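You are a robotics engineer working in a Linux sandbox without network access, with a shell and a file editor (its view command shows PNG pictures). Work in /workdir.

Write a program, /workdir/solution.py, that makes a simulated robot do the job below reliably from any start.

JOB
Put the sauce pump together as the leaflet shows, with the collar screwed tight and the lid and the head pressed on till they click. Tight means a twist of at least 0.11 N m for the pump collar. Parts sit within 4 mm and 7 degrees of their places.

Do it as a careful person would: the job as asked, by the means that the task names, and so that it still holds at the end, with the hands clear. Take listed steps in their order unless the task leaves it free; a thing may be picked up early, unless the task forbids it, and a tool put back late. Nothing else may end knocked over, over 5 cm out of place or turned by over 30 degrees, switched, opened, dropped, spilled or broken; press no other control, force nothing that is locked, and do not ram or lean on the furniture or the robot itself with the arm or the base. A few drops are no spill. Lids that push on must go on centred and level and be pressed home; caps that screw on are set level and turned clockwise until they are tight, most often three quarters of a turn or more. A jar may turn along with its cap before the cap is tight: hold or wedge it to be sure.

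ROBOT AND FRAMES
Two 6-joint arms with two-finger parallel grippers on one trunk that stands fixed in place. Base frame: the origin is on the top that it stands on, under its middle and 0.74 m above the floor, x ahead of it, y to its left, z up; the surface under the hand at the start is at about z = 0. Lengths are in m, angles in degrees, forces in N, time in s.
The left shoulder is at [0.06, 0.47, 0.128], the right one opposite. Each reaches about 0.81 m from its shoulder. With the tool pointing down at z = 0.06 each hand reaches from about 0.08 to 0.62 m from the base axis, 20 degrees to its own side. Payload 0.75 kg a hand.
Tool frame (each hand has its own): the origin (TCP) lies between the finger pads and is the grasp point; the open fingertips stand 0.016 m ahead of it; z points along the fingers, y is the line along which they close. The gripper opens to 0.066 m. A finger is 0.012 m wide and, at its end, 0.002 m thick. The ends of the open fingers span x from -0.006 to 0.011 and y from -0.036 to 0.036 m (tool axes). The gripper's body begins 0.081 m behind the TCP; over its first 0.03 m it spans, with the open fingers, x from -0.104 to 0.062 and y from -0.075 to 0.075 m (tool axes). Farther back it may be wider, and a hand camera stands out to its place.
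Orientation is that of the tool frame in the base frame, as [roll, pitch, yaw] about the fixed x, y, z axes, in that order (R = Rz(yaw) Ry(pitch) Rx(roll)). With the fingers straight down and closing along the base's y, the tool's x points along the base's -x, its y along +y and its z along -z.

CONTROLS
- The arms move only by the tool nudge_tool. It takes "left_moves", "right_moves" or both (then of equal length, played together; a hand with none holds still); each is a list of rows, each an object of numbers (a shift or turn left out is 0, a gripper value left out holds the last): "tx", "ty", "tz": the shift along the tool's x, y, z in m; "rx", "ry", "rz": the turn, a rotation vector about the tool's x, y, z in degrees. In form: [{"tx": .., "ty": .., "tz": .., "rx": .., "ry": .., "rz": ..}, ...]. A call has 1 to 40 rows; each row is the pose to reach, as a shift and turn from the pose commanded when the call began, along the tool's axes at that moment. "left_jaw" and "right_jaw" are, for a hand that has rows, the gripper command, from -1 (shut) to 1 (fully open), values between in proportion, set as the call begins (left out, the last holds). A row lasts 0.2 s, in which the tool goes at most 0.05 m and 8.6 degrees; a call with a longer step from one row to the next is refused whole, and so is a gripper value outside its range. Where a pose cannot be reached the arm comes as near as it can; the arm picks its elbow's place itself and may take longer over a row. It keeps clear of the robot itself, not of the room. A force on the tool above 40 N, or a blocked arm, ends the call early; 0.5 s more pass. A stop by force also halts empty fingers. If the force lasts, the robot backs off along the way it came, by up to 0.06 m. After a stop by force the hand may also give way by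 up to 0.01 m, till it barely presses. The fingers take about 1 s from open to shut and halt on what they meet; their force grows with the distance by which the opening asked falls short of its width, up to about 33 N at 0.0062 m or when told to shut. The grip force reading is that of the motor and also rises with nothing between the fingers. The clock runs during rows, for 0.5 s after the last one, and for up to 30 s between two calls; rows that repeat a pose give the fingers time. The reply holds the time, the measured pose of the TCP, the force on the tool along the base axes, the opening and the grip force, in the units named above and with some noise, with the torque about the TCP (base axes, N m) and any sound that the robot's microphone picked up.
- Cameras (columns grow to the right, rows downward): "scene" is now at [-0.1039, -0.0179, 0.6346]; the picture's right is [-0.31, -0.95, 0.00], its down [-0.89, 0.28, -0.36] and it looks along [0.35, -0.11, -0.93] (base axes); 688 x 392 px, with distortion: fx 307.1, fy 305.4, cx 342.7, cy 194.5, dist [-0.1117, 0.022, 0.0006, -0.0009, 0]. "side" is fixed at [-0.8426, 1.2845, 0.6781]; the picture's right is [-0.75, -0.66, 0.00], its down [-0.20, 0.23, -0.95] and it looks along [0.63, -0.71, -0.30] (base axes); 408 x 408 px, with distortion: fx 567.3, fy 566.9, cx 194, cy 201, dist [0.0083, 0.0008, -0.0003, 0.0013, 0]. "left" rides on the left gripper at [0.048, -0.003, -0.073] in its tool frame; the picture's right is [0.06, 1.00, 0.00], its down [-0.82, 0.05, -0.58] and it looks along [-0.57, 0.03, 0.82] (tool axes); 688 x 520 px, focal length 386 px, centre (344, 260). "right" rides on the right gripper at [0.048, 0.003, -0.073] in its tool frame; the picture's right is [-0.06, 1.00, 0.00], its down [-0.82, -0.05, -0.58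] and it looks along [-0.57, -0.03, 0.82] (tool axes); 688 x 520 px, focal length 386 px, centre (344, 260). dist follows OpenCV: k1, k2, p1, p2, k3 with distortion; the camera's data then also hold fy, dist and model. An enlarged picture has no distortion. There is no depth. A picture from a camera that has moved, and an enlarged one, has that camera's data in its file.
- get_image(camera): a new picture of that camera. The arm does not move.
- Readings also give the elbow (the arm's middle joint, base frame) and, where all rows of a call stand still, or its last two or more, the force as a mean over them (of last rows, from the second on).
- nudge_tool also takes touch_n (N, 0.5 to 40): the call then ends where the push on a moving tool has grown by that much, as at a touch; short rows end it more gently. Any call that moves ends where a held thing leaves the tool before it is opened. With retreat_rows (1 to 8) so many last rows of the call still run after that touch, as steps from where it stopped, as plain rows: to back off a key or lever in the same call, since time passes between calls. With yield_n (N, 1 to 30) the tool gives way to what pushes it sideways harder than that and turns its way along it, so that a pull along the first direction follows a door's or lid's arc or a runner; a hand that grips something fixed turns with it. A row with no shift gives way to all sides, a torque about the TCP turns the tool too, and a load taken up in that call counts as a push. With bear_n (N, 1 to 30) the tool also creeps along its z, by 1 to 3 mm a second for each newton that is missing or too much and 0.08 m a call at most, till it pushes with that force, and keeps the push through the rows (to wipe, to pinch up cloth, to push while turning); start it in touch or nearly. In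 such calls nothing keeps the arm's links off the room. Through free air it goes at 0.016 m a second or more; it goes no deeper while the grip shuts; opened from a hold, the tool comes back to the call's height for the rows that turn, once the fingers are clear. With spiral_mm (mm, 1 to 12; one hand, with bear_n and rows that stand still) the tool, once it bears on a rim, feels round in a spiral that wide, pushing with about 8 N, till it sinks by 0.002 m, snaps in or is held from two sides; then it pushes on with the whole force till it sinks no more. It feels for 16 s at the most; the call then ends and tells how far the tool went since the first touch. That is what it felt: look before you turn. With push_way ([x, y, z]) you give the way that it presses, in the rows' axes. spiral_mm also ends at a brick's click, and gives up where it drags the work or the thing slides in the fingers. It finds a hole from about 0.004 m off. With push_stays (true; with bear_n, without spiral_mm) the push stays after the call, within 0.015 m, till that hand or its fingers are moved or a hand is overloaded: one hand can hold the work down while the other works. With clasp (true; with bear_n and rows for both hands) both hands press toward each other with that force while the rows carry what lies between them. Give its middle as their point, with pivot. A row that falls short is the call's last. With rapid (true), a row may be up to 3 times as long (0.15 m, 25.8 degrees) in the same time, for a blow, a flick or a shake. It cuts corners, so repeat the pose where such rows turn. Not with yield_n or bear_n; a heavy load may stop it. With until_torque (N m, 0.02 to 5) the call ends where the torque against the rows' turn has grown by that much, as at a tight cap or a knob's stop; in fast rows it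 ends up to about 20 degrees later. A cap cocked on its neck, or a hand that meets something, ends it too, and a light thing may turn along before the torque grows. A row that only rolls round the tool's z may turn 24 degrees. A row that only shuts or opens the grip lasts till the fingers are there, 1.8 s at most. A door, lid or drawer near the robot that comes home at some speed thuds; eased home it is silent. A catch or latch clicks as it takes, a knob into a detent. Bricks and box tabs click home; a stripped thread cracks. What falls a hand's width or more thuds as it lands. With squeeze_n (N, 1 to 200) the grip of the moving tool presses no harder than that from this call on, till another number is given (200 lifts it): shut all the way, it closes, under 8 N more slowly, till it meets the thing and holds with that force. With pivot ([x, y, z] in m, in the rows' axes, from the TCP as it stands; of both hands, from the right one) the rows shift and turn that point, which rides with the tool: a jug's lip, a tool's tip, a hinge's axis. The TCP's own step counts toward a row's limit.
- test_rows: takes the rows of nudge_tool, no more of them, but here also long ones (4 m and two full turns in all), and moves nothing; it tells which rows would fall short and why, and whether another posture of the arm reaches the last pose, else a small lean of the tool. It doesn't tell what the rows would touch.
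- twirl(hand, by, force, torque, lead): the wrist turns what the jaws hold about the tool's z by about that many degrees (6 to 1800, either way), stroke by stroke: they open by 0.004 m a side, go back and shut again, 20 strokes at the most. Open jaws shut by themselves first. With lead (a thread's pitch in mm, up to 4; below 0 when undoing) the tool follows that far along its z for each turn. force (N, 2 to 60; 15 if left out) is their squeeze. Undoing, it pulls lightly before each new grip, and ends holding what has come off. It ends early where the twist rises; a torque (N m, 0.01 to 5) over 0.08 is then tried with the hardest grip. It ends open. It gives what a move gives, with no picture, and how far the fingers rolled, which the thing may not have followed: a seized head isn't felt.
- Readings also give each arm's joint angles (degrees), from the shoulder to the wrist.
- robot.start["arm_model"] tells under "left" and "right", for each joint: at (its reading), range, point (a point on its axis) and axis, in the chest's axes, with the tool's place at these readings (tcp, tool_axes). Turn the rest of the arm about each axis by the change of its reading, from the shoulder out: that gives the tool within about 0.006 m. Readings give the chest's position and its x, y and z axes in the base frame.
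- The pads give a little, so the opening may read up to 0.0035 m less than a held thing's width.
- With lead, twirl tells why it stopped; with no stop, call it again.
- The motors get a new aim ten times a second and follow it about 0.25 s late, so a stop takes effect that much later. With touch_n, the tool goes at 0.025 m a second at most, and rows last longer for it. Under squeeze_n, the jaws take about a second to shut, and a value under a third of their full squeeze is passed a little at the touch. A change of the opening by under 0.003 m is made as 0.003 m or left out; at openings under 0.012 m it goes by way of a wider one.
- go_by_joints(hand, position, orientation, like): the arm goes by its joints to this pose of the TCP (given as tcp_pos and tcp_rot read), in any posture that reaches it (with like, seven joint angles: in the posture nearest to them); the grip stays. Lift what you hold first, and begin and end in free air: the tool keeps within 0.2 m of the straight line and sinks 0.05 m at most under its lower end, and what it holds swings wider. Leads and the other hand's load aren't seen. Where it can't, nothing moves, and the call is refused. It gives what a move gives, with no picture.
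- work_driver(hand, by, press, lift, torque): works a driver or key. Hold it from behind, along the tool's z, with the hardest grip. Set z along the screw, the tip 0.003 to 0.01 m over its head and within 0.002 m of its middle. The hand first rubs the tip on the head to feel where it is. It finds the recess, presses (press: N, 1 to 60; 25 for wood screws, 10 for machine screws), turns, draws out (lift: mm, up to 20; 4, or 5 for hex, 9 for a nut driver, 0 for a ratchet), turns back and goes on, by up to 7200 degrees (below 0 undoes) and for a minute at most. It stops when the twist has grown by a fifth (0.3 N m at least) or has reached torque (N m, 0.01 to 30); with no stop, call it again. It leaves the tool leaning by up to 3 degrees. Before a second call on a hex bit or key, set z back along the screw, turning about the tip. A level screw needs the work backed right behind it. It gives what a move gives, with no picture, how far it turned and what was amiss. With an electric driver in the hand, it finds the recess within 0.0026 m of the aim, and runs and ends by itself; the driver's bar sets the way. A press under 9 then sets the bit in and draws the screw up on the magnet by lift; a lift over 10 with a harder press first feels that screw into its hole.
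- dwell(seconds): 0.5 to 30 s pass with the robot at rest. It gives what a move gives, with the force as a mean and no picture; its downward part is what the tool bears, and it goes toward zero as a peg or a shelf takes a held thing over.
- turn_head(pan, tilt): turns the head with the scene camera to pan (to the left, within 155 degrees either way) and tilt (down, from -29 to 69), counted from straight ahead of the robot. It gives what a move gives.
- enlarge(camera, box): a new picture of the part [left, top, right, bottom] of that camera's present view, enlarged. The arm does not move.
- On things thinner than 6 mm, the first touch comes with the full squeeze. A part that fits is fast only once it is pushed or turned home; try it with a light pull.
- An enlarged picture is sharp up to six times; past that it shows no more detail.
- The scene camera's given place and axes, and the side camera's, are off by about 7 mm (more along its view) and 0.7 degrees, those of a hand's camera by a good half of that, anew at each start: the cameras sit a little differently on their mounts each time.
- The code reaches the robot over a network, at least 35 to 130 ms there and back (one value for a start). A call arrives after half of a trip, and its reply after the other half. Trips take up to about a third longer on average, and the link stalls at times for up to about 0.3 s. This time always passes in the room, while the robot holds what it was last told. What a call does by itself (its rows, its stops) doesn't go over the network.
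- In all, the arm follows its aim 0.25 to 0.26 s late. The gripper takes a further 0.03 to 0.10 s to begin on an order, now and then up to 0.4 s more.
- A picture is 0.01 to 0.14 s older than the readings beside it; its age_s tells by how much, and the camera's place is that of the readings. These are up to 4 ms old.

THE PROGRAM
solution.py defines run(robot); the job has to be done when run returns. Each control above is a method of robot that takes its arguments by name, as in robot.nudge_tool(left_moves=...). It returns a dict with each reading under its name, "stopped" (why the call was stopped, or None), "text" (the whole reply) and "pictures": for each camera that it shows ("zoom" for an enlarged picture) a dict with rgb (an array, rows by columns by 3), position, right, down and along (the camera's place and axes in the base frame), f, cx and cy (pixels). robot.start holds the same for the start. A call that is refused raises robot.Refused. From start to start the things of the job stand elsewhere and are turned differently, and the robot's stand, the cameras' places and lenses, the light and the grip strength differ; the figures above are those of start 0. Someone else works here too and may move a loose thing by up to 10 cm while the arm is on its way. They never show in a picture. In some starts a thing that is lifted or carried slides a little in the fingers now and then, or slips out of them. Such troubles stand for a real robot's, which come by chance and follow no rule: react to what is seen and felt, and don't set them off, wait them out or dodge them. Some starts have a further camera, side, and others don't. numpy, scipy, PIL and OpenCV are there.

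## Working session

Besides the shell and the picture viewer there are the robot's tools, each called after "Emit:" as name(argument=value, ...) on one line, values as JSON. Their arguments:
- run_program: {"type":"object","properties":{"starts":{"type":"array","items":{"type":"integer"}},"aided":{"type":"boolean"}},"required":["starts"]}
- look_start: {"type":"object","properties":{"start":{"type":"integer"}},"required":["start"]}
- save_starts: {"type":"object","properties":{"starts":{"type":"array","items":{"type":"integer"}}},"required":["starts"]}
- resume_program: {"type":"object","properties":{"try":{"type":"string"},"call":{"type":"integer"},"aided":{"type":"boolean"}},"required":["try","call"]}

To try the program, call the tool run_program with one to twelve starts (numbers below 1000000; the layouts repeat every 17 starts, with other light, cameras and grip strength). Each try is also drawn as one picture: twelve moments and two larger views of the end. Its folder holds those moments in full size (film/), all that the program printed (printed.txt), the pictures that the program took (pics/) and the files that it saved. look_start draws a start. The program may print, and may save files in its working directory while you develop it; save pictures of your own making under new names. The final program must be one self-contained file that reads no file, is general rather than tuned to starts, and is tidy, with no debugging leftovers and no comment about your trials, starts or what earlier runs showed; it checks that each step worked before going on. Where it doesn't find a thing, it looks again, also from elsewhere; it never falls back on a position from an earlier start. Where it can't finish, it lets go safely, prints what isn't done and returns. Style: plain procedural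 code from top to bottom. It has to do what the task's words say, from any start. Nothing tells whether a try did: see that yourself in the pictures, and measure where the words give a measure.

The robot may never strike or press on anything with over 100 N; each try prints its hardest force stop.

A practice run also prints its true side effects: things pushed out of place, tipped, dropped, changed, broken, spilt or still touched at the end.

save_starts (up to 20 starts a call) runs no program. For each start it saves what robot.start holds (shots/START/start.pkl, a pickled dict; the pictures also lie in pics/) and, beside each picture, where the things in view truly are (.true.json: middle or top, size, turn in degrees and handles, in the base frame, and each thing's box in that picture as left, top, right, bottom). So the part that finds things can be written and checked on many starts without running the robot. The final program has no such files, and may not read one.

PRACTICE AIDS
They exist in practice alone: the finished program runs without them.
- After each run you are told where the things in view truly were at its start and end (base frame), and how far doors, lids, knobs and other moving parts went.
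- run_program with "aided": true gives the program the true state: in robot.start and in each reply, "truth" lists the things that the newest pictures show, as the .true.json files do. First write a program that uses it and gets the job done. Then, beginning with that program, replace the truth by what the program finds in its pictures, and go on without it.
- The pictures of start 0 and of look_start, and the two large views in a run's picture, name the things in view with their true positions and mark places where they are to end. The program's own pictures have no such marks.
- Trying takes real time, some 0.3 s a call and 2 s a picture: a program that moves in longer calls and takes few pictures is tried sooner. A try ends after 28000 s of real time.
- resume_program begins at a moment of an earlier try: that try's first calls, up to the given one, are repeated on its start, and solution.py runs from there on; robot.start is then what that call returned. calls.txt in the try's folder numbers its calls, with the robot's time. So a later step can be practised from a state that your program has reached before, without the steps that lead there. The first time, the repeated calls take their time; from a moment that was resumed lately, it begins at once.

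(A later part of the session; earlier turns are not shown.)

```bash
cd /workdir && cat src/85_insert.py src/90_run.py
```

```text
# ---------------------------------------------------------------- putting in

GAP = 5 * MM  # at which a part is lined up above its place
PAST_FLANGE = 54 * MM  # the opening through which the barrel's flange slips
TIGHT_HEIGHT = 26.3 * MM  # of the screwed collar above the lid
WRIST_FRICTION = 0.16  # N m
TWIST = 0.22  # N m, twice what is asked for


def mouth_of(name):
    return apply(world(FITS[name][0]), FITS[name][1] * MM * UP)


def views_of_mouth(robot, name, cameras):
    return [look(robot, camera, mouth_of(name), 0.09 if name == 'lid' else 0.06) for camera in cameras]


def post_viewer(robot, hand, name):
    """Sets a free hand to watch the place of a part from the side, or parks it; gives a list with its camera, or none."""
    place = mouth_of(name) + GAP * UP
    ahead = unit((place - world('scene camera')[:3, 3]) * [1, 1, 0])
    if post_camera(robot, hand, place, (0.19, 0.24, 0.3), (15, 25, 35),
                   lambda eyes: 0.8 * np.abs(unit(eyes - place) @ ahead) + 4 * norm(eyes - place, axis=1).clip(0.24)):
        return [hand]
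    travel(robot, hand, parked(hand))
    return []


def watch(robot, name, cameras):
    """Brings the poses of a held part and of its place up to date."""
    guide = FITS[name][0]
    wobble = {} if guide == 'pot' else {guide: ((0.5, 0.5, 0.7), (0.3, 0.3, 0))}
    shown = observe(views_of_mouth(robot, name, cameras), name, doubt_of(name), wobble)
    if shown[name].max() < SEEN:
        raise Setback(f'the {name} is not seen in the fingers')
    if shown['pot'].max() < WELL_SEEN:
        raise Setback('the pot is not where it was')


def aim(name, turn, depth):
    """The pose of the tool for a depth of the held part, and the part's nose in the tool's frame."""
    upright = inv(turn @ grip_of(name))
    return seat(name, depth) @ inv(upright), apply(upright, FITS[name][2] * MM * UP)


def line_up(robot, name, turn, cameras):
    """Brings the nose of a held part exactly over its place, looking again after each move."""
    hand = holder(name)
    for _ in range(8):
        watch(robot, name, cameras)
        error = miss(hand, *aim(name, turn, -GAP))
        if norm(error[:2]) < 1.1 * MM and abs(error[2]) < 3.5 * MM and norm(error[3:]) < 2.2 * DEG:
            return
        if error[2] < -0.012:
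            settle(robot, hand, *aim(name, turn, -GAP - 0.007), tolerances(UP, 2, 3, 2))
        else:
            settle(robot, hand, *aim(name, turn, -GAP), tolerances(UP, 0.7, 2.5, 2))
    raise Setback(f'the {name} could not be lined up')


def sink(robot, name, turn, depth):
    """Lowers a held part and tells whether it got to the depth. The arm is soft, so a part that catches is not pushed hard."""
    hand, (tool, nose) = holder(name), aim(name, turn, depth)
    if miss(hand, tool, nose)[2] < -0.016:
        drive(robot, hand, straight(hand, tool), 0.005)
    for most in (0.016, 0.005):
        short = -miss(hand, tool, nose)[2]
        if short > 0.003:
            near = pose(max(short - most, 0) * UP) @ tool
            drive(robot, hand, [trim(hand, near, nose, tolerances(UP, 0.4, 2, 2))[0]], 0.006)
    return miss(hand, tool, nose)[2] > -0.0045


def press(robot, name):
    """Pushes a held part straight down, ever harder, till it clicks."""
    hand = holder(name)
    start = world(hand)
    for push in np.arange(6, 46, 2.5):
        tool = pose(np.r_[start[:2, 3], world(hand)[2, 3]], start[:3, :3])
        if name in CLICKED or drive(robot, hand, [inverse(hand, tool)], push=push, free=False)[hand + '_ft_force'][2] > 33:
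            break
    drive(robot, hand, [ARMS[hand]['q']], free=False)


def bring(robot, name):
    """Takes a held part to above its place, by way of the other hand if need be; gives the turn in which it goes in."""
    for _ in range(2):
        hand = holder(name)
        cost = placings(hand, name, grip_of(name), ARMS[hand]['width'])
        if np.isfinite(cost.min()):
            turn = turns(name)[cost.argmin()]
            travel(robot, hand, inverse(hand, aim(name, turn, hover_depth(name))[0]))
            return turn
        hand_over(robot, name)
    raise Setback(f'the {name} cannot be put in as it is held')


def insert(robot, name):
    """Lines a held part up with its place, lowers it and lets go."""
    turn, hand = bring(robot, name), holder(name)
    cameras = [hand, 'scene', *post_viewer(robot, OTHER[hand], name)]
    for _ in range(5):
        line_up(robot, name, turn, cameras)
        last = release_depth(name, turn @ grip_of(name), ARMS[hand]['width'])
        if sink(robot, name, turn, min(7 * MM, last)):
            break
    else:
        raise Setback(f'the {name} does not go in')
    if name in PRESSED:
        press(robot, name)
    elif last > 10 * MM:
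        for depth in np.linspace(7 * MM, last, 2 + int(last / 0.026))[1:]:
            watch(robot, name, cameras)
            if not sink(robot, name, turn, depth) and depth < last:
                raise Setback(f'the {name} sticks')
    leave(name)
    let_go(robot, hand, PAST_FLANGE if name == 'barrel' else 0)


def point_spout(robot):
    """Takes the head where it sits and, without lifting it, centres it and turns its spout over the label."""
    take(robot, 'head')
    hand, upright = holder('head'), pose(world('head')[2, 3] * UP) @ world('pot')
    settle(robot, hand, upright @ grip_of('head'), 0 * UP, tolerances(UP, 1.5, 4, 1.5))
    leave('head')
    let_go(robot, hand)


def shows_in_bore(robot, name):
    """Looks straight down the barrel. Its bottom is dark; the ball covers a third of it, the spring most of the rest."""
    hand = min(SIDE, key=lambda hand: norm(shoulder_of(hand) - mouth_of(name)))
    travel(robot, OTHER[hand], parked(OTHER[hand]))
    posted = post_camera(robot, hand, mouth_of(name), (0.125, 0.14, 0.16), (90,))
    for _ in range(5 * posted):
        if observe([look(robot, hand)], 'pot', SHIFTED)['pot'][0] < SEEN:
            raise Setback('the pot is not where it was')
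        above = world(hand + ' camera')[:3, 3] - mouth_of(name)
        if norm(above[:2]) < 0.005:
            view = look(robot, hand, mouth_of(name), 0.02)
            disc = np.c_[tuple(grid(*[np.linspace(-9.5, 9.5, 96) * MM] * 2, 0))]
            column, row = project(view, mouth_of(name) + disc[norm(disc, axis=1) < 9.5 * MM]).round().astype(int).T
            light = cv2.GaussianBlur(view['rgb'][:, :, 1], (0, 0), 1.5)[row, column]
            dark = (light < 0.62 * np.median(light)).mean() * (9.5 / 11 * (1 + 0.115 / above[2])) ** 2
            return dark < (0.83 if name == 'ball' else 0.42)
        eye = FRAMES[hand + ' camera'][1][:3, 3]
        settle(robot, hand, pose(-above * [1, 1, 0]) @ world(hand), eye, tolerances(UP, 2, 5, 4))
    raise Setback('there is no view down the barrel')


def shows_at_mouth(robot, name):
    """Looks for a part from all sides, in its place and then where it was let go."""
    hands = sorted(SIDE, key=lambda hand: -norm(world(hand)[:3, 3] - mouth_of(name)))
    views = views_of_mouth(robot, name, ['scene'] + [camera for hand in hands for camera in post_viewer(robot, hand, name)])
    for start in (seat(name, FITS[name][3] * MM), world(name)):
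        put(name, start, FITS[name][0])
        shown = observe(views, name, ((1, 1, 2.5), 1.2))
        if shown['pot'].max() < WELL_SEEN:
            raise Setback('the pot is not where it was')
        if shown[name].max() > WELL_SEEN and np.median(shown[name]) > SEEN:
            return True
    return False


def is_seated(robot, name):
    """Looks whether a part that was let go over the pot sits in its place. If not, it is a loose thing again."""
    guide, _, _, way = FITS[name]
    inside = name in ('ball', 'spring')
    if inside:
        put(name, seat(name, way * MM), guide)
    shown = shows_in_bore(robot, name) if inside else shows_at_mouth(robot, name)
    off = twist_between(seat(name, way * MM), world(name))
    level = abs(off[2]) < (4 if name == 'plunger' else 2.5) * MM and lean(world(name)) < 5 * DEG
    near = shown and level and norm(off[:2]) < 5 * MM
    if name in PRESSED and name in CLICKED:
        return near and (name == 'lid' or norm(off[:2]) < 2.5 * MM and abs(off[5]) < 4 * DEG)
    if near and name not in PRESSED:
        put(name, world(name), 'lid' if name == 'collar' else guide)
        return True
    put(name, world(name))
    if not shown:
        del FRAMES[name]
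    return False


def screw_collar(robot):
    """Takes the collar from straight above and turns it clockwise, stroke by stroke, till it is tight."""
    tools = world('lid') @ pose(0.06 * UP) @ pose(axes=spin(2, np.arange(0, 360, 10) * DEG) @ spin(1, np.pi))
    options = []
    for hand in SIDE:
        cost, q = strain(hand, np.stack([tools @ pose(-STANDOFF * UP), tools], 1))
        options += [(cost[i] + abs(q[i, 0, 5] + 50 * DEG), hand, i) for i in np.nonzero(np.isfinite(cost))[0]]
    if not options:
        raise Setback('the collar is out of reach')
    _, hand, i = min(options)
    travel(robot, OTHER[hand], parked(OTHER[hand]))
    set_jaws(robot, hand, FULL_WIDTH)
    travel(robot, hand, inverse(hand, tools[i] @ pose(-STANDOFF * UP)))
    tight = False
    for _ in range(16):
        for _ in range(2):
            views = [look(robot, hand), look(robot, 'scene', mouth_of('barrel'), 0.09)]
            if observe(views, 'collar', ((0.3, 0.3, 1), (0.5, 0.5, 0)))['collar'].max() < SEEN:
                raise Setback('the collar is not where it was')
            tool = pose(apply(world('lid'), 0.06 * UP), tools[i, :3, :3])
            near = norm(miss(hand, tool, 0 * UP)[:3]) < 0.008
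            if not tight:
                settle(robot, hand, tool, 0 * UP, tolerances(UP, 1.5 if near else 2.5, 3, 2))
            if near:
                break
        height = world('collar')[2, 3] - world('lid')[2, 3]
        if tight and height < TIGHT_HEIGHT + 1.5 * MM:
            return let_go(robot, hand)
        start = ARMS[hand]['q'][5]
        set_jaws(robot, hand, 0, squeeze_n=200)
        drive(robot, hand, [ARMS[hand]['q']], push=6, free=False)
        tight = bool(roll(robot, hand, 98, 2.5, until_torque=0.15)['stopped'])
        if tight:
            tight = any(roll(robot, hand, 0.7, 1)[hand + '_moment'][2] > WRIST_FRICTION + TWIST for _ in range(12))
        drive(robot, hand, [ARMS[hand]['q']], free=False)
        set_jaws(robot, hand, 0.06)
        roll(robot, hand, (start - ARMS[hand]['q'][5]) / DEG, 12)
    raise Setback('the collar does not get tight')


# ---------------------------------------------------------------- the job

ATTEMPTS = 10


def get_bearings(robot):
    """Finds all things, and shows the pot to each hand's camera to learn the errors of that arm."""
    for hand in SIDE:
        place_camera(robot, hand)
        drive(robot, hand, [parked(hand)])
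    survey(robot)
    for hand in SIDE:
        post_camera(robot, hand, apply(world('pot'), 0.06 * UP), (0.33,), (45, 55, 65))
        observe([look(robot, hand)], 'pot', SHIFTED)


def install(robot, name):
    """One go at a part, from wherever it now is."""
    survey(robot)
    if any(holder(other) for other in FITS if other != name):
        clear_away(robot)
    if name not in family('pot'):
        if name == 'head':
            read_label(robot)
        if name not in FRAMES:
            hunt(robot, name)
        if name in MISSED and not holder(name):
            make_room(robot, name)
        if not holder(name):
            fetch(robot, name)
        insert(robot, name)
    elif name == 'head' and name in CLICKED and not is_seated(robot, name):
        park(robot)
        point_spout(robot)
    if not is_seated(robot, name):
        raise Setback(f'the {name} does not sit in its place')


def tighten(robot):
    survey(robot)
    screw_collar(robot)


def recover(robot):
    """After a setback: feels what each hand still holds, and takes the hands out of tight places."""
    note(robot.dwell(seconds=1.5))
    for hand in SIDE:
        for name in family(hand):
            if ARMS[hand]['width'] < 0.005 or name in CLICKED:
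                leave(name)
                if not is_over_pot(name):
                    del FRAMES[name]
    for hand in sorted(SIDE, key=lambda hand: len(family(hand))):
        for name in family(hand):
            find_in_fingers([look(robot, hand), look(robot, 'scene', middle_of(name), 0.1)], name)
            lift(robot, name)
        if not family(hand) and clearance(hand, ARMS[hand]['q'][None], ARMS[hand]['width'])[0] < 0.012:
            let_go(robot, hand)


def attempt(robot, step, *arguments):
    """Tells whether a step ran to its end. A refused call or a fit that breaks down is a setback like any other."""
    try:
        step(robot, *arguments)
    except (Setback, robot.Refused, ValueError, LookupError, cv2.error) as trouble:
        print(f'Setback: {trouble}')
        return False
    return True


def persist(robot, step, *arguments):
    """Tries a step till it has worked, now and then with empty hands; tells whether it did."""
    for count in range(1, ATTEMPTS + 1):
        if attempt(robot, step, *arguments):
            return True
        attempt(robot, recover)
        if count % 3 == 0:
            attempt(robot, clear_away)
    return False


def clear_away(robot):
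    """Puts down whatever is still held and takes both hands away from the work."""
    for hand in SIDE:
        for name in family(hand):
            set_down(robot, name)
    park(robot)


def run(robot):
    get_ready(robot)
    steps = [('finding the things', get_bearings)] + [(f'putting in the {name}', install, name) for name in FITS]
    steps.insert(-1, ('tightening the collar', tighten))
    while steps and persist(robot, *steps[0][1:]):
        steps.pop(0)
    persist(robot, clear_away)
    print('Not done: ' + ', '.join(step[0] for step in steps) if steps else 'The sauce pump is put together.')
```

```bash
cd /workdir && cat build.py dev/tidy.py dev/bore.py && cat src/00_head.py src/10_geometry.py src/20_arm.py
```

```text
import glob,sys
s=''.join(open(f).read() for f in sorted(glob.glob('/workdir/src/[0-9]*.py'))).rstrip()+'\n'
open('/workdir/dev/sol.py','w').write(s)
for a in sys.argv[1:]:
    if a!='final': s+='\n\n'+open(f'/workdir/dev/{a}.py').read()
if len(sys.argv)>1: open('/workdir/solution.py','w').write(s)
import ast,re,sys
src=open('/workdir/dev/sol.py').read(); tree=ast.parse(src)
loads={}
for n in ast.walk(tree):
    if isinstance(n,ast.Name) and isinstance(n.ctx,ast.Load): loads[n.id]=loads.get(n.id,0)+1
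for n in tree.body:
    names=[n.name] if isinstance(n,(ast.FunctionDef,ast.ClassDef)) else [t.id for t in getattr(n,'targets',[]) if isinstance(t,ast.Name)] if isinstance(n,ast.Assign) else [a.asname or a.name for a in n.names] if isinstance(n,(ast.Import,ast.ImportFrom)) else []
    for x in names:
        if x not in loads: print('unused top',x)
for f in ast.walk(tree):
    if isinstance(f,ast.FunctionDef):
        st={n.id for n in ast.walk(f) if isinstance(n,ast.Name) and isinstance(n.ctx,ast.Store)}|{a.arg for a in f.args.args}
        ld={n.id for n in ast.walk(f) if isinstance(n,ast.Name) and isinstance(n.ctx,ast.Load)}
        if st-ld-{'_'}: print('unused in',f.name,st-ld-{'_'})
for i,l in enumerate(src.split('\n')):
    if len(l)>128: print(i+1,len(l),l[:100])
print(len(src.split('\n')),'lines'); print([w for w in ('open(','truth','pickle','imwrite','start 0') if w in src])
print([ (i+1) for i,m in enumerate(src.split('\n')) if m!=m.rstrip()], src.count('\n\n\n\n'))
import sys,glob,json,cv2,numpy as np
rows=[]
for d in sorted(glob.glob(f'runs/{sys.argv[1]}_start*')):
    t=[]
    for j in sorted(glob.glob(d+'/pics/*zoom*.json')):
        c=json.load(open(j))
        if c['f']>1100 and 0.26<c['position'][2]<0.36:
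            p=np.array(c['position']); im=cv2.imread(j[:-4]+'png')
            R=np.array([c['right'],c['down'],c['along']]); ray=R.T@np.array([(im.shape[1]/2-c['cx'])/c['f'],(im.shape[0]/2-c['cy'])/c['f'],1]); ray/=np.linalg.norm(ray)
            if ray[2]<-0.99:
                h,w=im.shape[:2]; im=cv2.resize(im[h//2-110:h//2+110,w//2-110:w//2+110],(160,160),interpolation=cv2.INTER_AREA); im=(255*(im/255.)**0.6).astype(np.uint8)
                cv2.putText(im,d[-3:]+' '+j.split('/')[-1][:3],(2,12),0,0.45,(0,255,255)); t.append(im)
    rows+=t
    print(d,len(t))
while len(rows)%8: rows.append(np.zeros((160,160,3),np.uint8))
cv2.imwrite('tmp/bore.jpg',np.vstack([np.hstack(rows[i:i+8]) for i in range(0,len(rows),8)]))
"""Puts the sauce pump together: lid, barrel, ball, spring, plunger, collar, head.

Every thing has a shape model whose edges are fitted to the pictures. The fitted poses give the grasps,
the obstacles for the arms and the corrections with which a held part is lined up with its place.
Lengths are in metres and angles in radians, except in tables marked mm or degrees.
"""
import cv2
import numpy as np
from numpy.linalg import inv, norm
from scipy.sparse.csgraph import dijkstra
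from scipy.spatial.distance import cdist
from scipy.spatial.transform import Rotation

MM = 0.001
DEG = np.pi / 180
UP = np.array([0.0, 0.0, 1.0])
RNG = np.random.default_rng(0)


class Setback(Exception):
    """A step did not work out and has to be begun again."""


# ---------------------------------------------------------------- poses

FRAMES = {'coil': (None, np.eye(4))}  # name -> (name of the parent or None, pose in the parent)


def pose(place=(0, 0, 0), axes=np.eye(3)):
    place, axes = np.asarray(place, float), np.asarray(axes, float)
    T = np.zeros(np.broadcast_shapes(place.shape[:-1], axes.shape[:-2]) + (4, 4))
    T[..., :3, :3], T[..., :3, 3], T[..., 3, 3] = axes, place, 1
    return T


def spin(axis, angle):
    """Rotations about the x (0), y (1) or z (2) axis."""
    R = np.zeros(np.shape(angle) + (3, 3))
    i, j = (axis + 1) % 3, (axis + 2) % 3
    R[..., axis, axis] = 1
    R[..., i, i] = R[..., j, j] = np.cos(angle)
    R[..., j, i], R[..., i, j] = np.sin(angle), -np.sin(angle)
    return R


def apply(T, points):
    points = np.asarray(points, float)
    return points @ np.swapaxes(T[..., :3, :3], -1, -2) + (T[..., None, :3, 3] if points.ndim > 1 else T[..., :3, 3])


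def unit(v):
    return v / (norm(v, axis=-1, keepdims=True) + 1e-12)


def shifted(T, twist):
    return pose(T[:3, 3] + twist[:3], Rotation.from_rotvec(twist[3:]).as_matrix() @ T[:3, :3])


def twist_between(A, B):
    return np.r_[B[:3, 3] - A[:3, 3], Rotation.from_matrix(B[:3, :3] @ A[:3, :3].T).as_rotvec()]


def lean(T):
    return np.arccos(np.clip(T[2, 2], -1, 1))


def grid(*axes):
    return [a.ravel() for a in np.meshgrid(*axes, indexing='ij')]


def world(name):
    return np.eye(4) if name is None else world(FRAMES[name][0]) @ FRAMES[name][1]


def put(name, T, parent=None):
    FRAMES[name] = parent, inv(world(parent)) @ T


def ancestry(name):
    return [] if name is None else [name] + ancestry(FRAMES[name][0])


# ---------------------------------------------------------------- shapes

def turned(*profile, at=(0, 0, 0)):
    """A solid of revolution from its outline in (radius, height), in mm."""
    return np.array(at) * MM, np.array(profile) * MM


def cup(outer, inner, height, at):
    return turned((0, 0), (outer, 0), (outer, height), (inner, height), (inner, 0.5), (0, 0.5), at=at)


def peg(radius, height, at):
    return turned((0, 0), (radius, 0), (radius, height - 1), (radius - 1, height), (0, height), at=at)


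SOLIDS = {
    'pot': [turned((0, 0), (62.1, 0), (62.1, 12), (48, 18), (48, 118), (45, 118), (45, 18.6), (0, 18.6))],
    'lid': [turned((15, 14), (49, 14), (49, 0), (52.5, 0), (52.5, 18.2), (20, 18.2), (20, 40), (16.8, 40),
                   (15.3, 38), (15, 14))],
    'barrel': [turned((0, 0), (12, 0), (14.6, 3), (14.6, 115.7), (19.5, 115.7), (19.5, 118.6), (14.5, 118.6),
                      (14.5, 130.3), (12.2, 130.3), (11, 128.8), (11, 5), (0, 5))],
    'ball': [turned(*[(6.5 * np.sin(a), -6.5 * np.cos(a)) for a in np.linspace(0, np.pi, 7)])],
    'spring': [turned((0, 0), (10.2, 0), (10.2, 75), (0, 75))],
    'plunger': [turned((0, 0), (8.8, 0), (10.5, 1.5), (10.5, 24.7), (8.8, 26.2), (6, 26.2), (6, 98.6), (4.6, 100),
                       (0, 100))],
    'collar': [turned((6.75, 32), (20.5, 32), (20.5, 0), (24.8, 0), (24.8, 34), (22.8, 36), (6.75, 36), (6.75, 32))],
    'head': [turned((0, 14), (6.5, 14), (6.5, 0), (10.8, 0), (10.8, 15.8), (19, 15.8), (19, 28), (15, 31), (0, 31))],
    'works board': [cup(19.5, 15.5, 25.8, (60, 40.3, 8)), peg(7, 26.5, (60, -40, 8)), cup(8.5, 5.5, 3, (-50, 40, 8)),
                    cup(15.7, 12.5, 18.8, (-50, -40.3, 8))],
    'cap board': [peg(5.3, 10, (-45, -42, 8))],
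    'pole': [turned((0, -20), (57, -20), (57, 25), (28, 60), (24, 520), (0, 520))],
    'left base': [turned((0, 0), (112, 0), (112, 25), (75, 40), (75, 150), (0, 150))],
    'right base': [turned((0, 0), (112, 0), (112, 25), (75, 40), (75, 150), (0, 150))],
}
BOXES = {  # lowest and highest corner
    'works board': np.array([(-110, -80, 0), (110, 80, 8)]) * MM,
    'cap board': np.array([(-125, -80, 0), (125, 80, 8)]) * MM,
    'leaflet': np.array([(0, -210, 0), (2, 210, 297)]) * MM,
}
BOARDS = ('works board', 'cap board')
SHAPES = list({**SOLIDS, **BOXES})
SPOUT = np.c_[np.interp(np.arange(11), [0, 8, 10], [21, 57.6, 63.9]), np.zeros(11),
              np.interp(np.arange(11), [0, 8, 10], [21.9, 20.9, 9])] * MM
SPOUT_RADIUS = 4.4 * MM
COIL = np.linspace(-5.5, 5.5, 11 * 14)
HELIX = np.c_[9.45 * np.cos(2 * np.pi * COIL), 9.45 * np.sin(2 * np.pi * COIL),
              np.interp(COIL, [-5.5, -4.5, 4.5, 5.5], [1.1, 2.6, 72.4, 73.9])] * MM


def skin(name):
    """Points that cover the outside of a thing."""
    if name in BOXES:
        return np.c_[tuple(grid(*[np.linspace(a, b, 2 + int((b - a) / 0.04)) for a, b in BOXES[name].T]))]
    points = [SPOUT] if name == 'head' else []
    _, profile = SOLIDS[name][0]
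    for a, b in zip(profile, profile[1:]):
        for r, z in np.linspace(a, b, 2 + int(norm(b - a) / 0.02)) if b[1] > a[1] else ():
            angle = np.linspace(0, 2 * np.pi, 6 + int(r / 0.004), endpoint=False)
            points.append(np.c_[r * np.cos(angle), r * np.sin(angle), np.full(len(angle), z)])
    return np.vstack(points)


SKIN = {name: skin(name) for name in SHAPES}
MIDDLE = {name: (SKIN[name].min(0) + SKIN[name].max(0)) / 2 for name in SHAPES}
SIZE = {name: norm(SKIN[name] - MIDDLE[name], axis=1).max() for name in SHAPES}


def present(skip=()):
    return [name for name in SHAPES if name in FRAMES and name not in skip]


def middle_of(name):
    return apply(world(name), MIDDLE[name])


def family(name):
    """The things that a frame carries, with itself if it is a thing."""
    return [other for other in present() if name in ancestry(other)]


def solid_distance(profile, P):
    """Signed distance of points from a solid of revolution."""
    a, d = profile[:-1], np.diff(profile, axis=0)
    r, z = np.hypot(P[:, :1], P[:, 1:2]) - a[:, 0], P[:, 2:] - a[:, 1]
    t = np.clip((r * d[:, 0] + z * d[:, 1]) / (d * d).sum(1), 0, 1)
    crossed = ((z >= 0) != (z >= d[:, 1])) & (r < z * d[:, 0] / (d[:, 1] + 1e-12))
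    return np.hypot(r - t * d[:, 0], z - t * d[:, 1]).min(1) * (1 - 2 * (crossed.sum(1) % 2))


def thing_distance(name, P):
    """Signed distance of points from a thing, both in its own frame; the slab of a board is left out."""
    distance = np.full(len(P), 1.0)
    for at, profile in SOLIDS.get(name, ()):
        distance = np.minimum(distance, solid_distance(profile, P - at))
    if name == 'head':
        distance = np.minimum(distance, cdist(P, SPOUT).min(1) - SPOUT_RADIUS)
    return box_distance(BOXES[name], P) if name == 'leaflet' else distance


def box_distance(box, P):
    out = np.maximum(box[0] - P, P - box[1])
    return norm(out.clip(0), axis=-1) + out.max(-1).clip(None, 0)


def floor_distance(P):
    """Distance of points from the table and the boards on it."""
    distance = P[..., 2]
    for name in set(BOARDS) & set(FRAMES):
        distance = np.minimum(distance, box_distance(BOXES[name], apply(inv(world(name)), P)))
    return distance


def solid_hides(profile, P, eye):
    (r0, z0), (r1, z1) = profile[:-1].T, profile[1:].T
    flat, d = np.abs(z1 - z0) < 1e-6, eye - P
    with np.errstate(all='ignore'):
        t = (z0 - P[:, 2:]) / d[:, 2:]
        r = np.hypot(P[:, :1] + t * d[:, :1], P[:, 1:2] + t * d[:, 1:2])
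        hit = flat & (t > 1e-4) & (t < 1) & ((r - r0) * (r - r1) < 0)
        slope = (r1 - r0) / (z1 - z0)
        m, n = r0 + slope * (P[:, 2:] - z0), slope * d[:, 2:]
        a, b, c = ((u[:, :2] * v[:, :2]).sum(1, keepdims=True) - w for u, v, w in
                   ((d, d, n * n), (P, d, m * n), (P, P, m * m)))
        for sign in (1, -1):
            t = (sign * np.sqrt(b * b - a * c) - b) / a
            z = P[:, 2:] + t * d[:, 2:]
            hit |= ~flat & (t > 1e-4) & (t < 1) & ((z - z0) * (z - z1) < 0)
    return hit.any(1)


def box_hides(box, P, eye):
    t = (box[:, None] - P) / (eye - P + 1e-12)
    return t.min(0).max(1).clip(0) < t.max(0).min(1).clip(None, 1)


def line_distance(centres, P, eye):
    """Distance of each centre (last axis) from the lines between the points and the eye."""
    d, c = P - eye, centres - eye
    length2, dot = (d * d).sum(-1)[..., None], d @ np.swapaxes(c, -1, -2)
    t = np.clip(dot / length2, 0, 1)
    return np.sqrt(np.abs((c * c).sum(-1)[..., None, :] - 2 * t * dot + t * t * length2))


def hidden(P, eye, skip=(), arms=None):
    """Which points a thing or an arm hides from the eye; by default the arms are taken as they are now."""
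    out = np.zeros(len(P), bool)
    for name in present(skip):
        T = world(name)
        near = ~out & (line_distance(apply(T, MIDDLE[name][None]), P, eye)[:, 0] < SIZE[name] + 0.005)
        if near.any():
            local, source = apply(inv(T), P[near]), apply(inv(T), eye)
            hits = [solid_hides(profile, local - at, source - at) for at, profile in SOLIDS.get(name, ())]
            if name in BOXES:
                hits.append(box_hides(BOXES[name], local, source))
            if name == 'head':
                hits.append((line_distance(SPOUT, local, source) < SPOUT_RADIUS).any(1))
            out[near] = np.any(hits, 0)
    for centres, radii in arms or [arm_now(hand) for hand in ARMS if hand not in skip]:
        radii = np.where(norm(centres - eye, axis=1) < radii + 0.012, 0, radii + 0.0015)
        out[~out] = (line_distance(centres, P[~out], eye) < radii).any(1)
    return out


# ---------------------------------------------------------------- arm model

SIDE = {'left': 1, 'right': -1}
OTHER = {'left': 'right', 'right': 'left'}
LOWEST = np.array([-150, -60, 29, -168, 20, -168]) * DEG
HIGHEST = np.array([150, 66, 165, 168, 122, 168]) * DEG
FULL_WIDTH = 0.066
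ARMS = {}  # hand -> joints, opening, and what is known of the errors of its readings


def finger_spheres():
    """Spheres that fill a finger, which widens from its tip, and the ridge along its outer side."""
    rows = []
    for z in (13.5, 9.5, 5, 0, -5.5, -12, -19, -27, -36, -48, -66):
        back, radius = min(15.7 - z, 70), max(2.3, 4.1 - 0.2 * z)
        rows += [(x, radius, z, radius) for x in np.linspace(radius - 1.5 - 0.22 * back, 9.5 + 0.25 * back - radius, 3)]
    rows += [(-0.3 * back, 1 + 0.36 * back, 15.7 - back, 1 + 0.09 * back) for back in (20, 26, 33, 41, 50, 60, 70)]
    return np.array(rows) * MM


FINGER = finger_spheres()
PALM = np.array([(x, y, -91, 22) for x in (-12, 12) for y in (-58, -29, 0, 29, 58)] +
                [(-80, 0, -116, 32), (-45, 0, -115, 20), (51, 0, -76, 15), (0, 0, -125, 36), (0, 0, -162, 36)]) * MM
FINGER_COUNT = 2 * len(FINGER)


def shoulder_of(hand):
    return [0.06, 0.47 * SIDE[hand], 0.128] + ARMS[hand]['errors'][6:9]


def links(hand, q):
    """The bend of the upper arm, the elbow, the wrist and the pose of the tool."""
    upper = spin(2, q[..., 0]) @ spin(1, q[..., 1])
    lower = upper @ spin(1, q[..., 2])
    axes = lower @ spin(2, q[..., 3]) @ spin(1, q[..., 4]) @ spin(2, q[..., 5])
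    bend = shoulder_of(hand) + 0.3 * upper[..., 2]
    elbow = bend + 0.06 * upper[..., 0]
    wrist = elbow + 0.3 * lower[..., 2]
    return bend, elbow, wrist, pose(wrist + 0.2 * axes[..., 2], axes)


def forward(hand, q):
    return links(hand, np.asarray(q))[3]


def inverse(hand, T):
    """The joints for poses of the tool, with the elbow up and the wrist unflipped; past their range if out of reach."""
    d = T[..., :3, 3] - 0.2 * T[..., :3, 2] - shoulder_of(hand)
    span, upper = norm(d, axis=-1), np.hypot(0.06, 0.3)
    waist, slope = np.arctan2(d[..., 1], d[..., 0]), np.arccos(d[..., 2] / span)
    shoulder = slope - np.arccos(np.clip((upper ** 2 + span ** 2 - 0.09) / (2 * upper * span), -1, 1)) - np.arctan2(0.06, 0.3)
    forearm = slope + np.arccos(np.clip((0.09 + span ** 2 - upper ** 2) / (0.6 * span), -1, 1))
    M = np.swapaxes(spin(2, waist) @ spin(1, forearm), -1, -2) @ T[..., :3, :3]
    return np.stack([waist, shoulder, forearm - shoulder, np.arctan2(M[..., 1, 2], M[..., 0, 2]),
                     np.arccos(M[..., 2, 2].clip(-1, 1)), np.arctan2(M[..., 2, 1], -M[..., 2, 0])], -1)


def jacobian(hand, q):
    T = forward(hand, q)
    return np.array([twist_between(T, forward(hand, q + 1e-6 * e)) for e in np.eye(6)]).T / 1e-6


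def joint_margin(q):
    return np.minimum(q - LOWEST, HIGHEST - q).min(-1)


def hand_spheres(width):
    finger = FINGER + [0, width / 2, 0, 0]
    return np.vstack([finger, finger * [1, -1, 1, 1], PALM])


def arm_spheres(hand, q, width, tool=None):
    """Centres and radii of spheres that fill the fingers, the palm and the links, in that order."""
    bend, elbow, wrist, T = links(hand, q)
    own = hand_spheres(width)
    forearm = [elbow + t * (wrist - elbow) for t in np.linspace(0, 1, 7)]
    upper = [bend + t * (shoulder_of(hand) - bend) for t in (0, 0.2, 0.4)]
    centres = np.concatenate([apply(T if tool is None else tool, own[:, :3]), np.stack(forearm + upper, -2)], -2)
    return centres, np.r_[own[:, 3], np.full(7, 0.045), np.full(3, 0.03)]


def arm_now(hand):
    return arm_spheres(hand, ARMS[hand]['q'], ARMS[hand]['width'], world(hand))
```

```bash
cd /workdir && python3 build.py final && python3 dev/tidy.py && rm -rf src_v34 && cp -r src src_v34 && cp solution.py keep/final_035.py && python3 -c "import ast;ast.parse(open('solution.py').read())"
```

```text
unused top run
1983 lines
[]
[] 0
```

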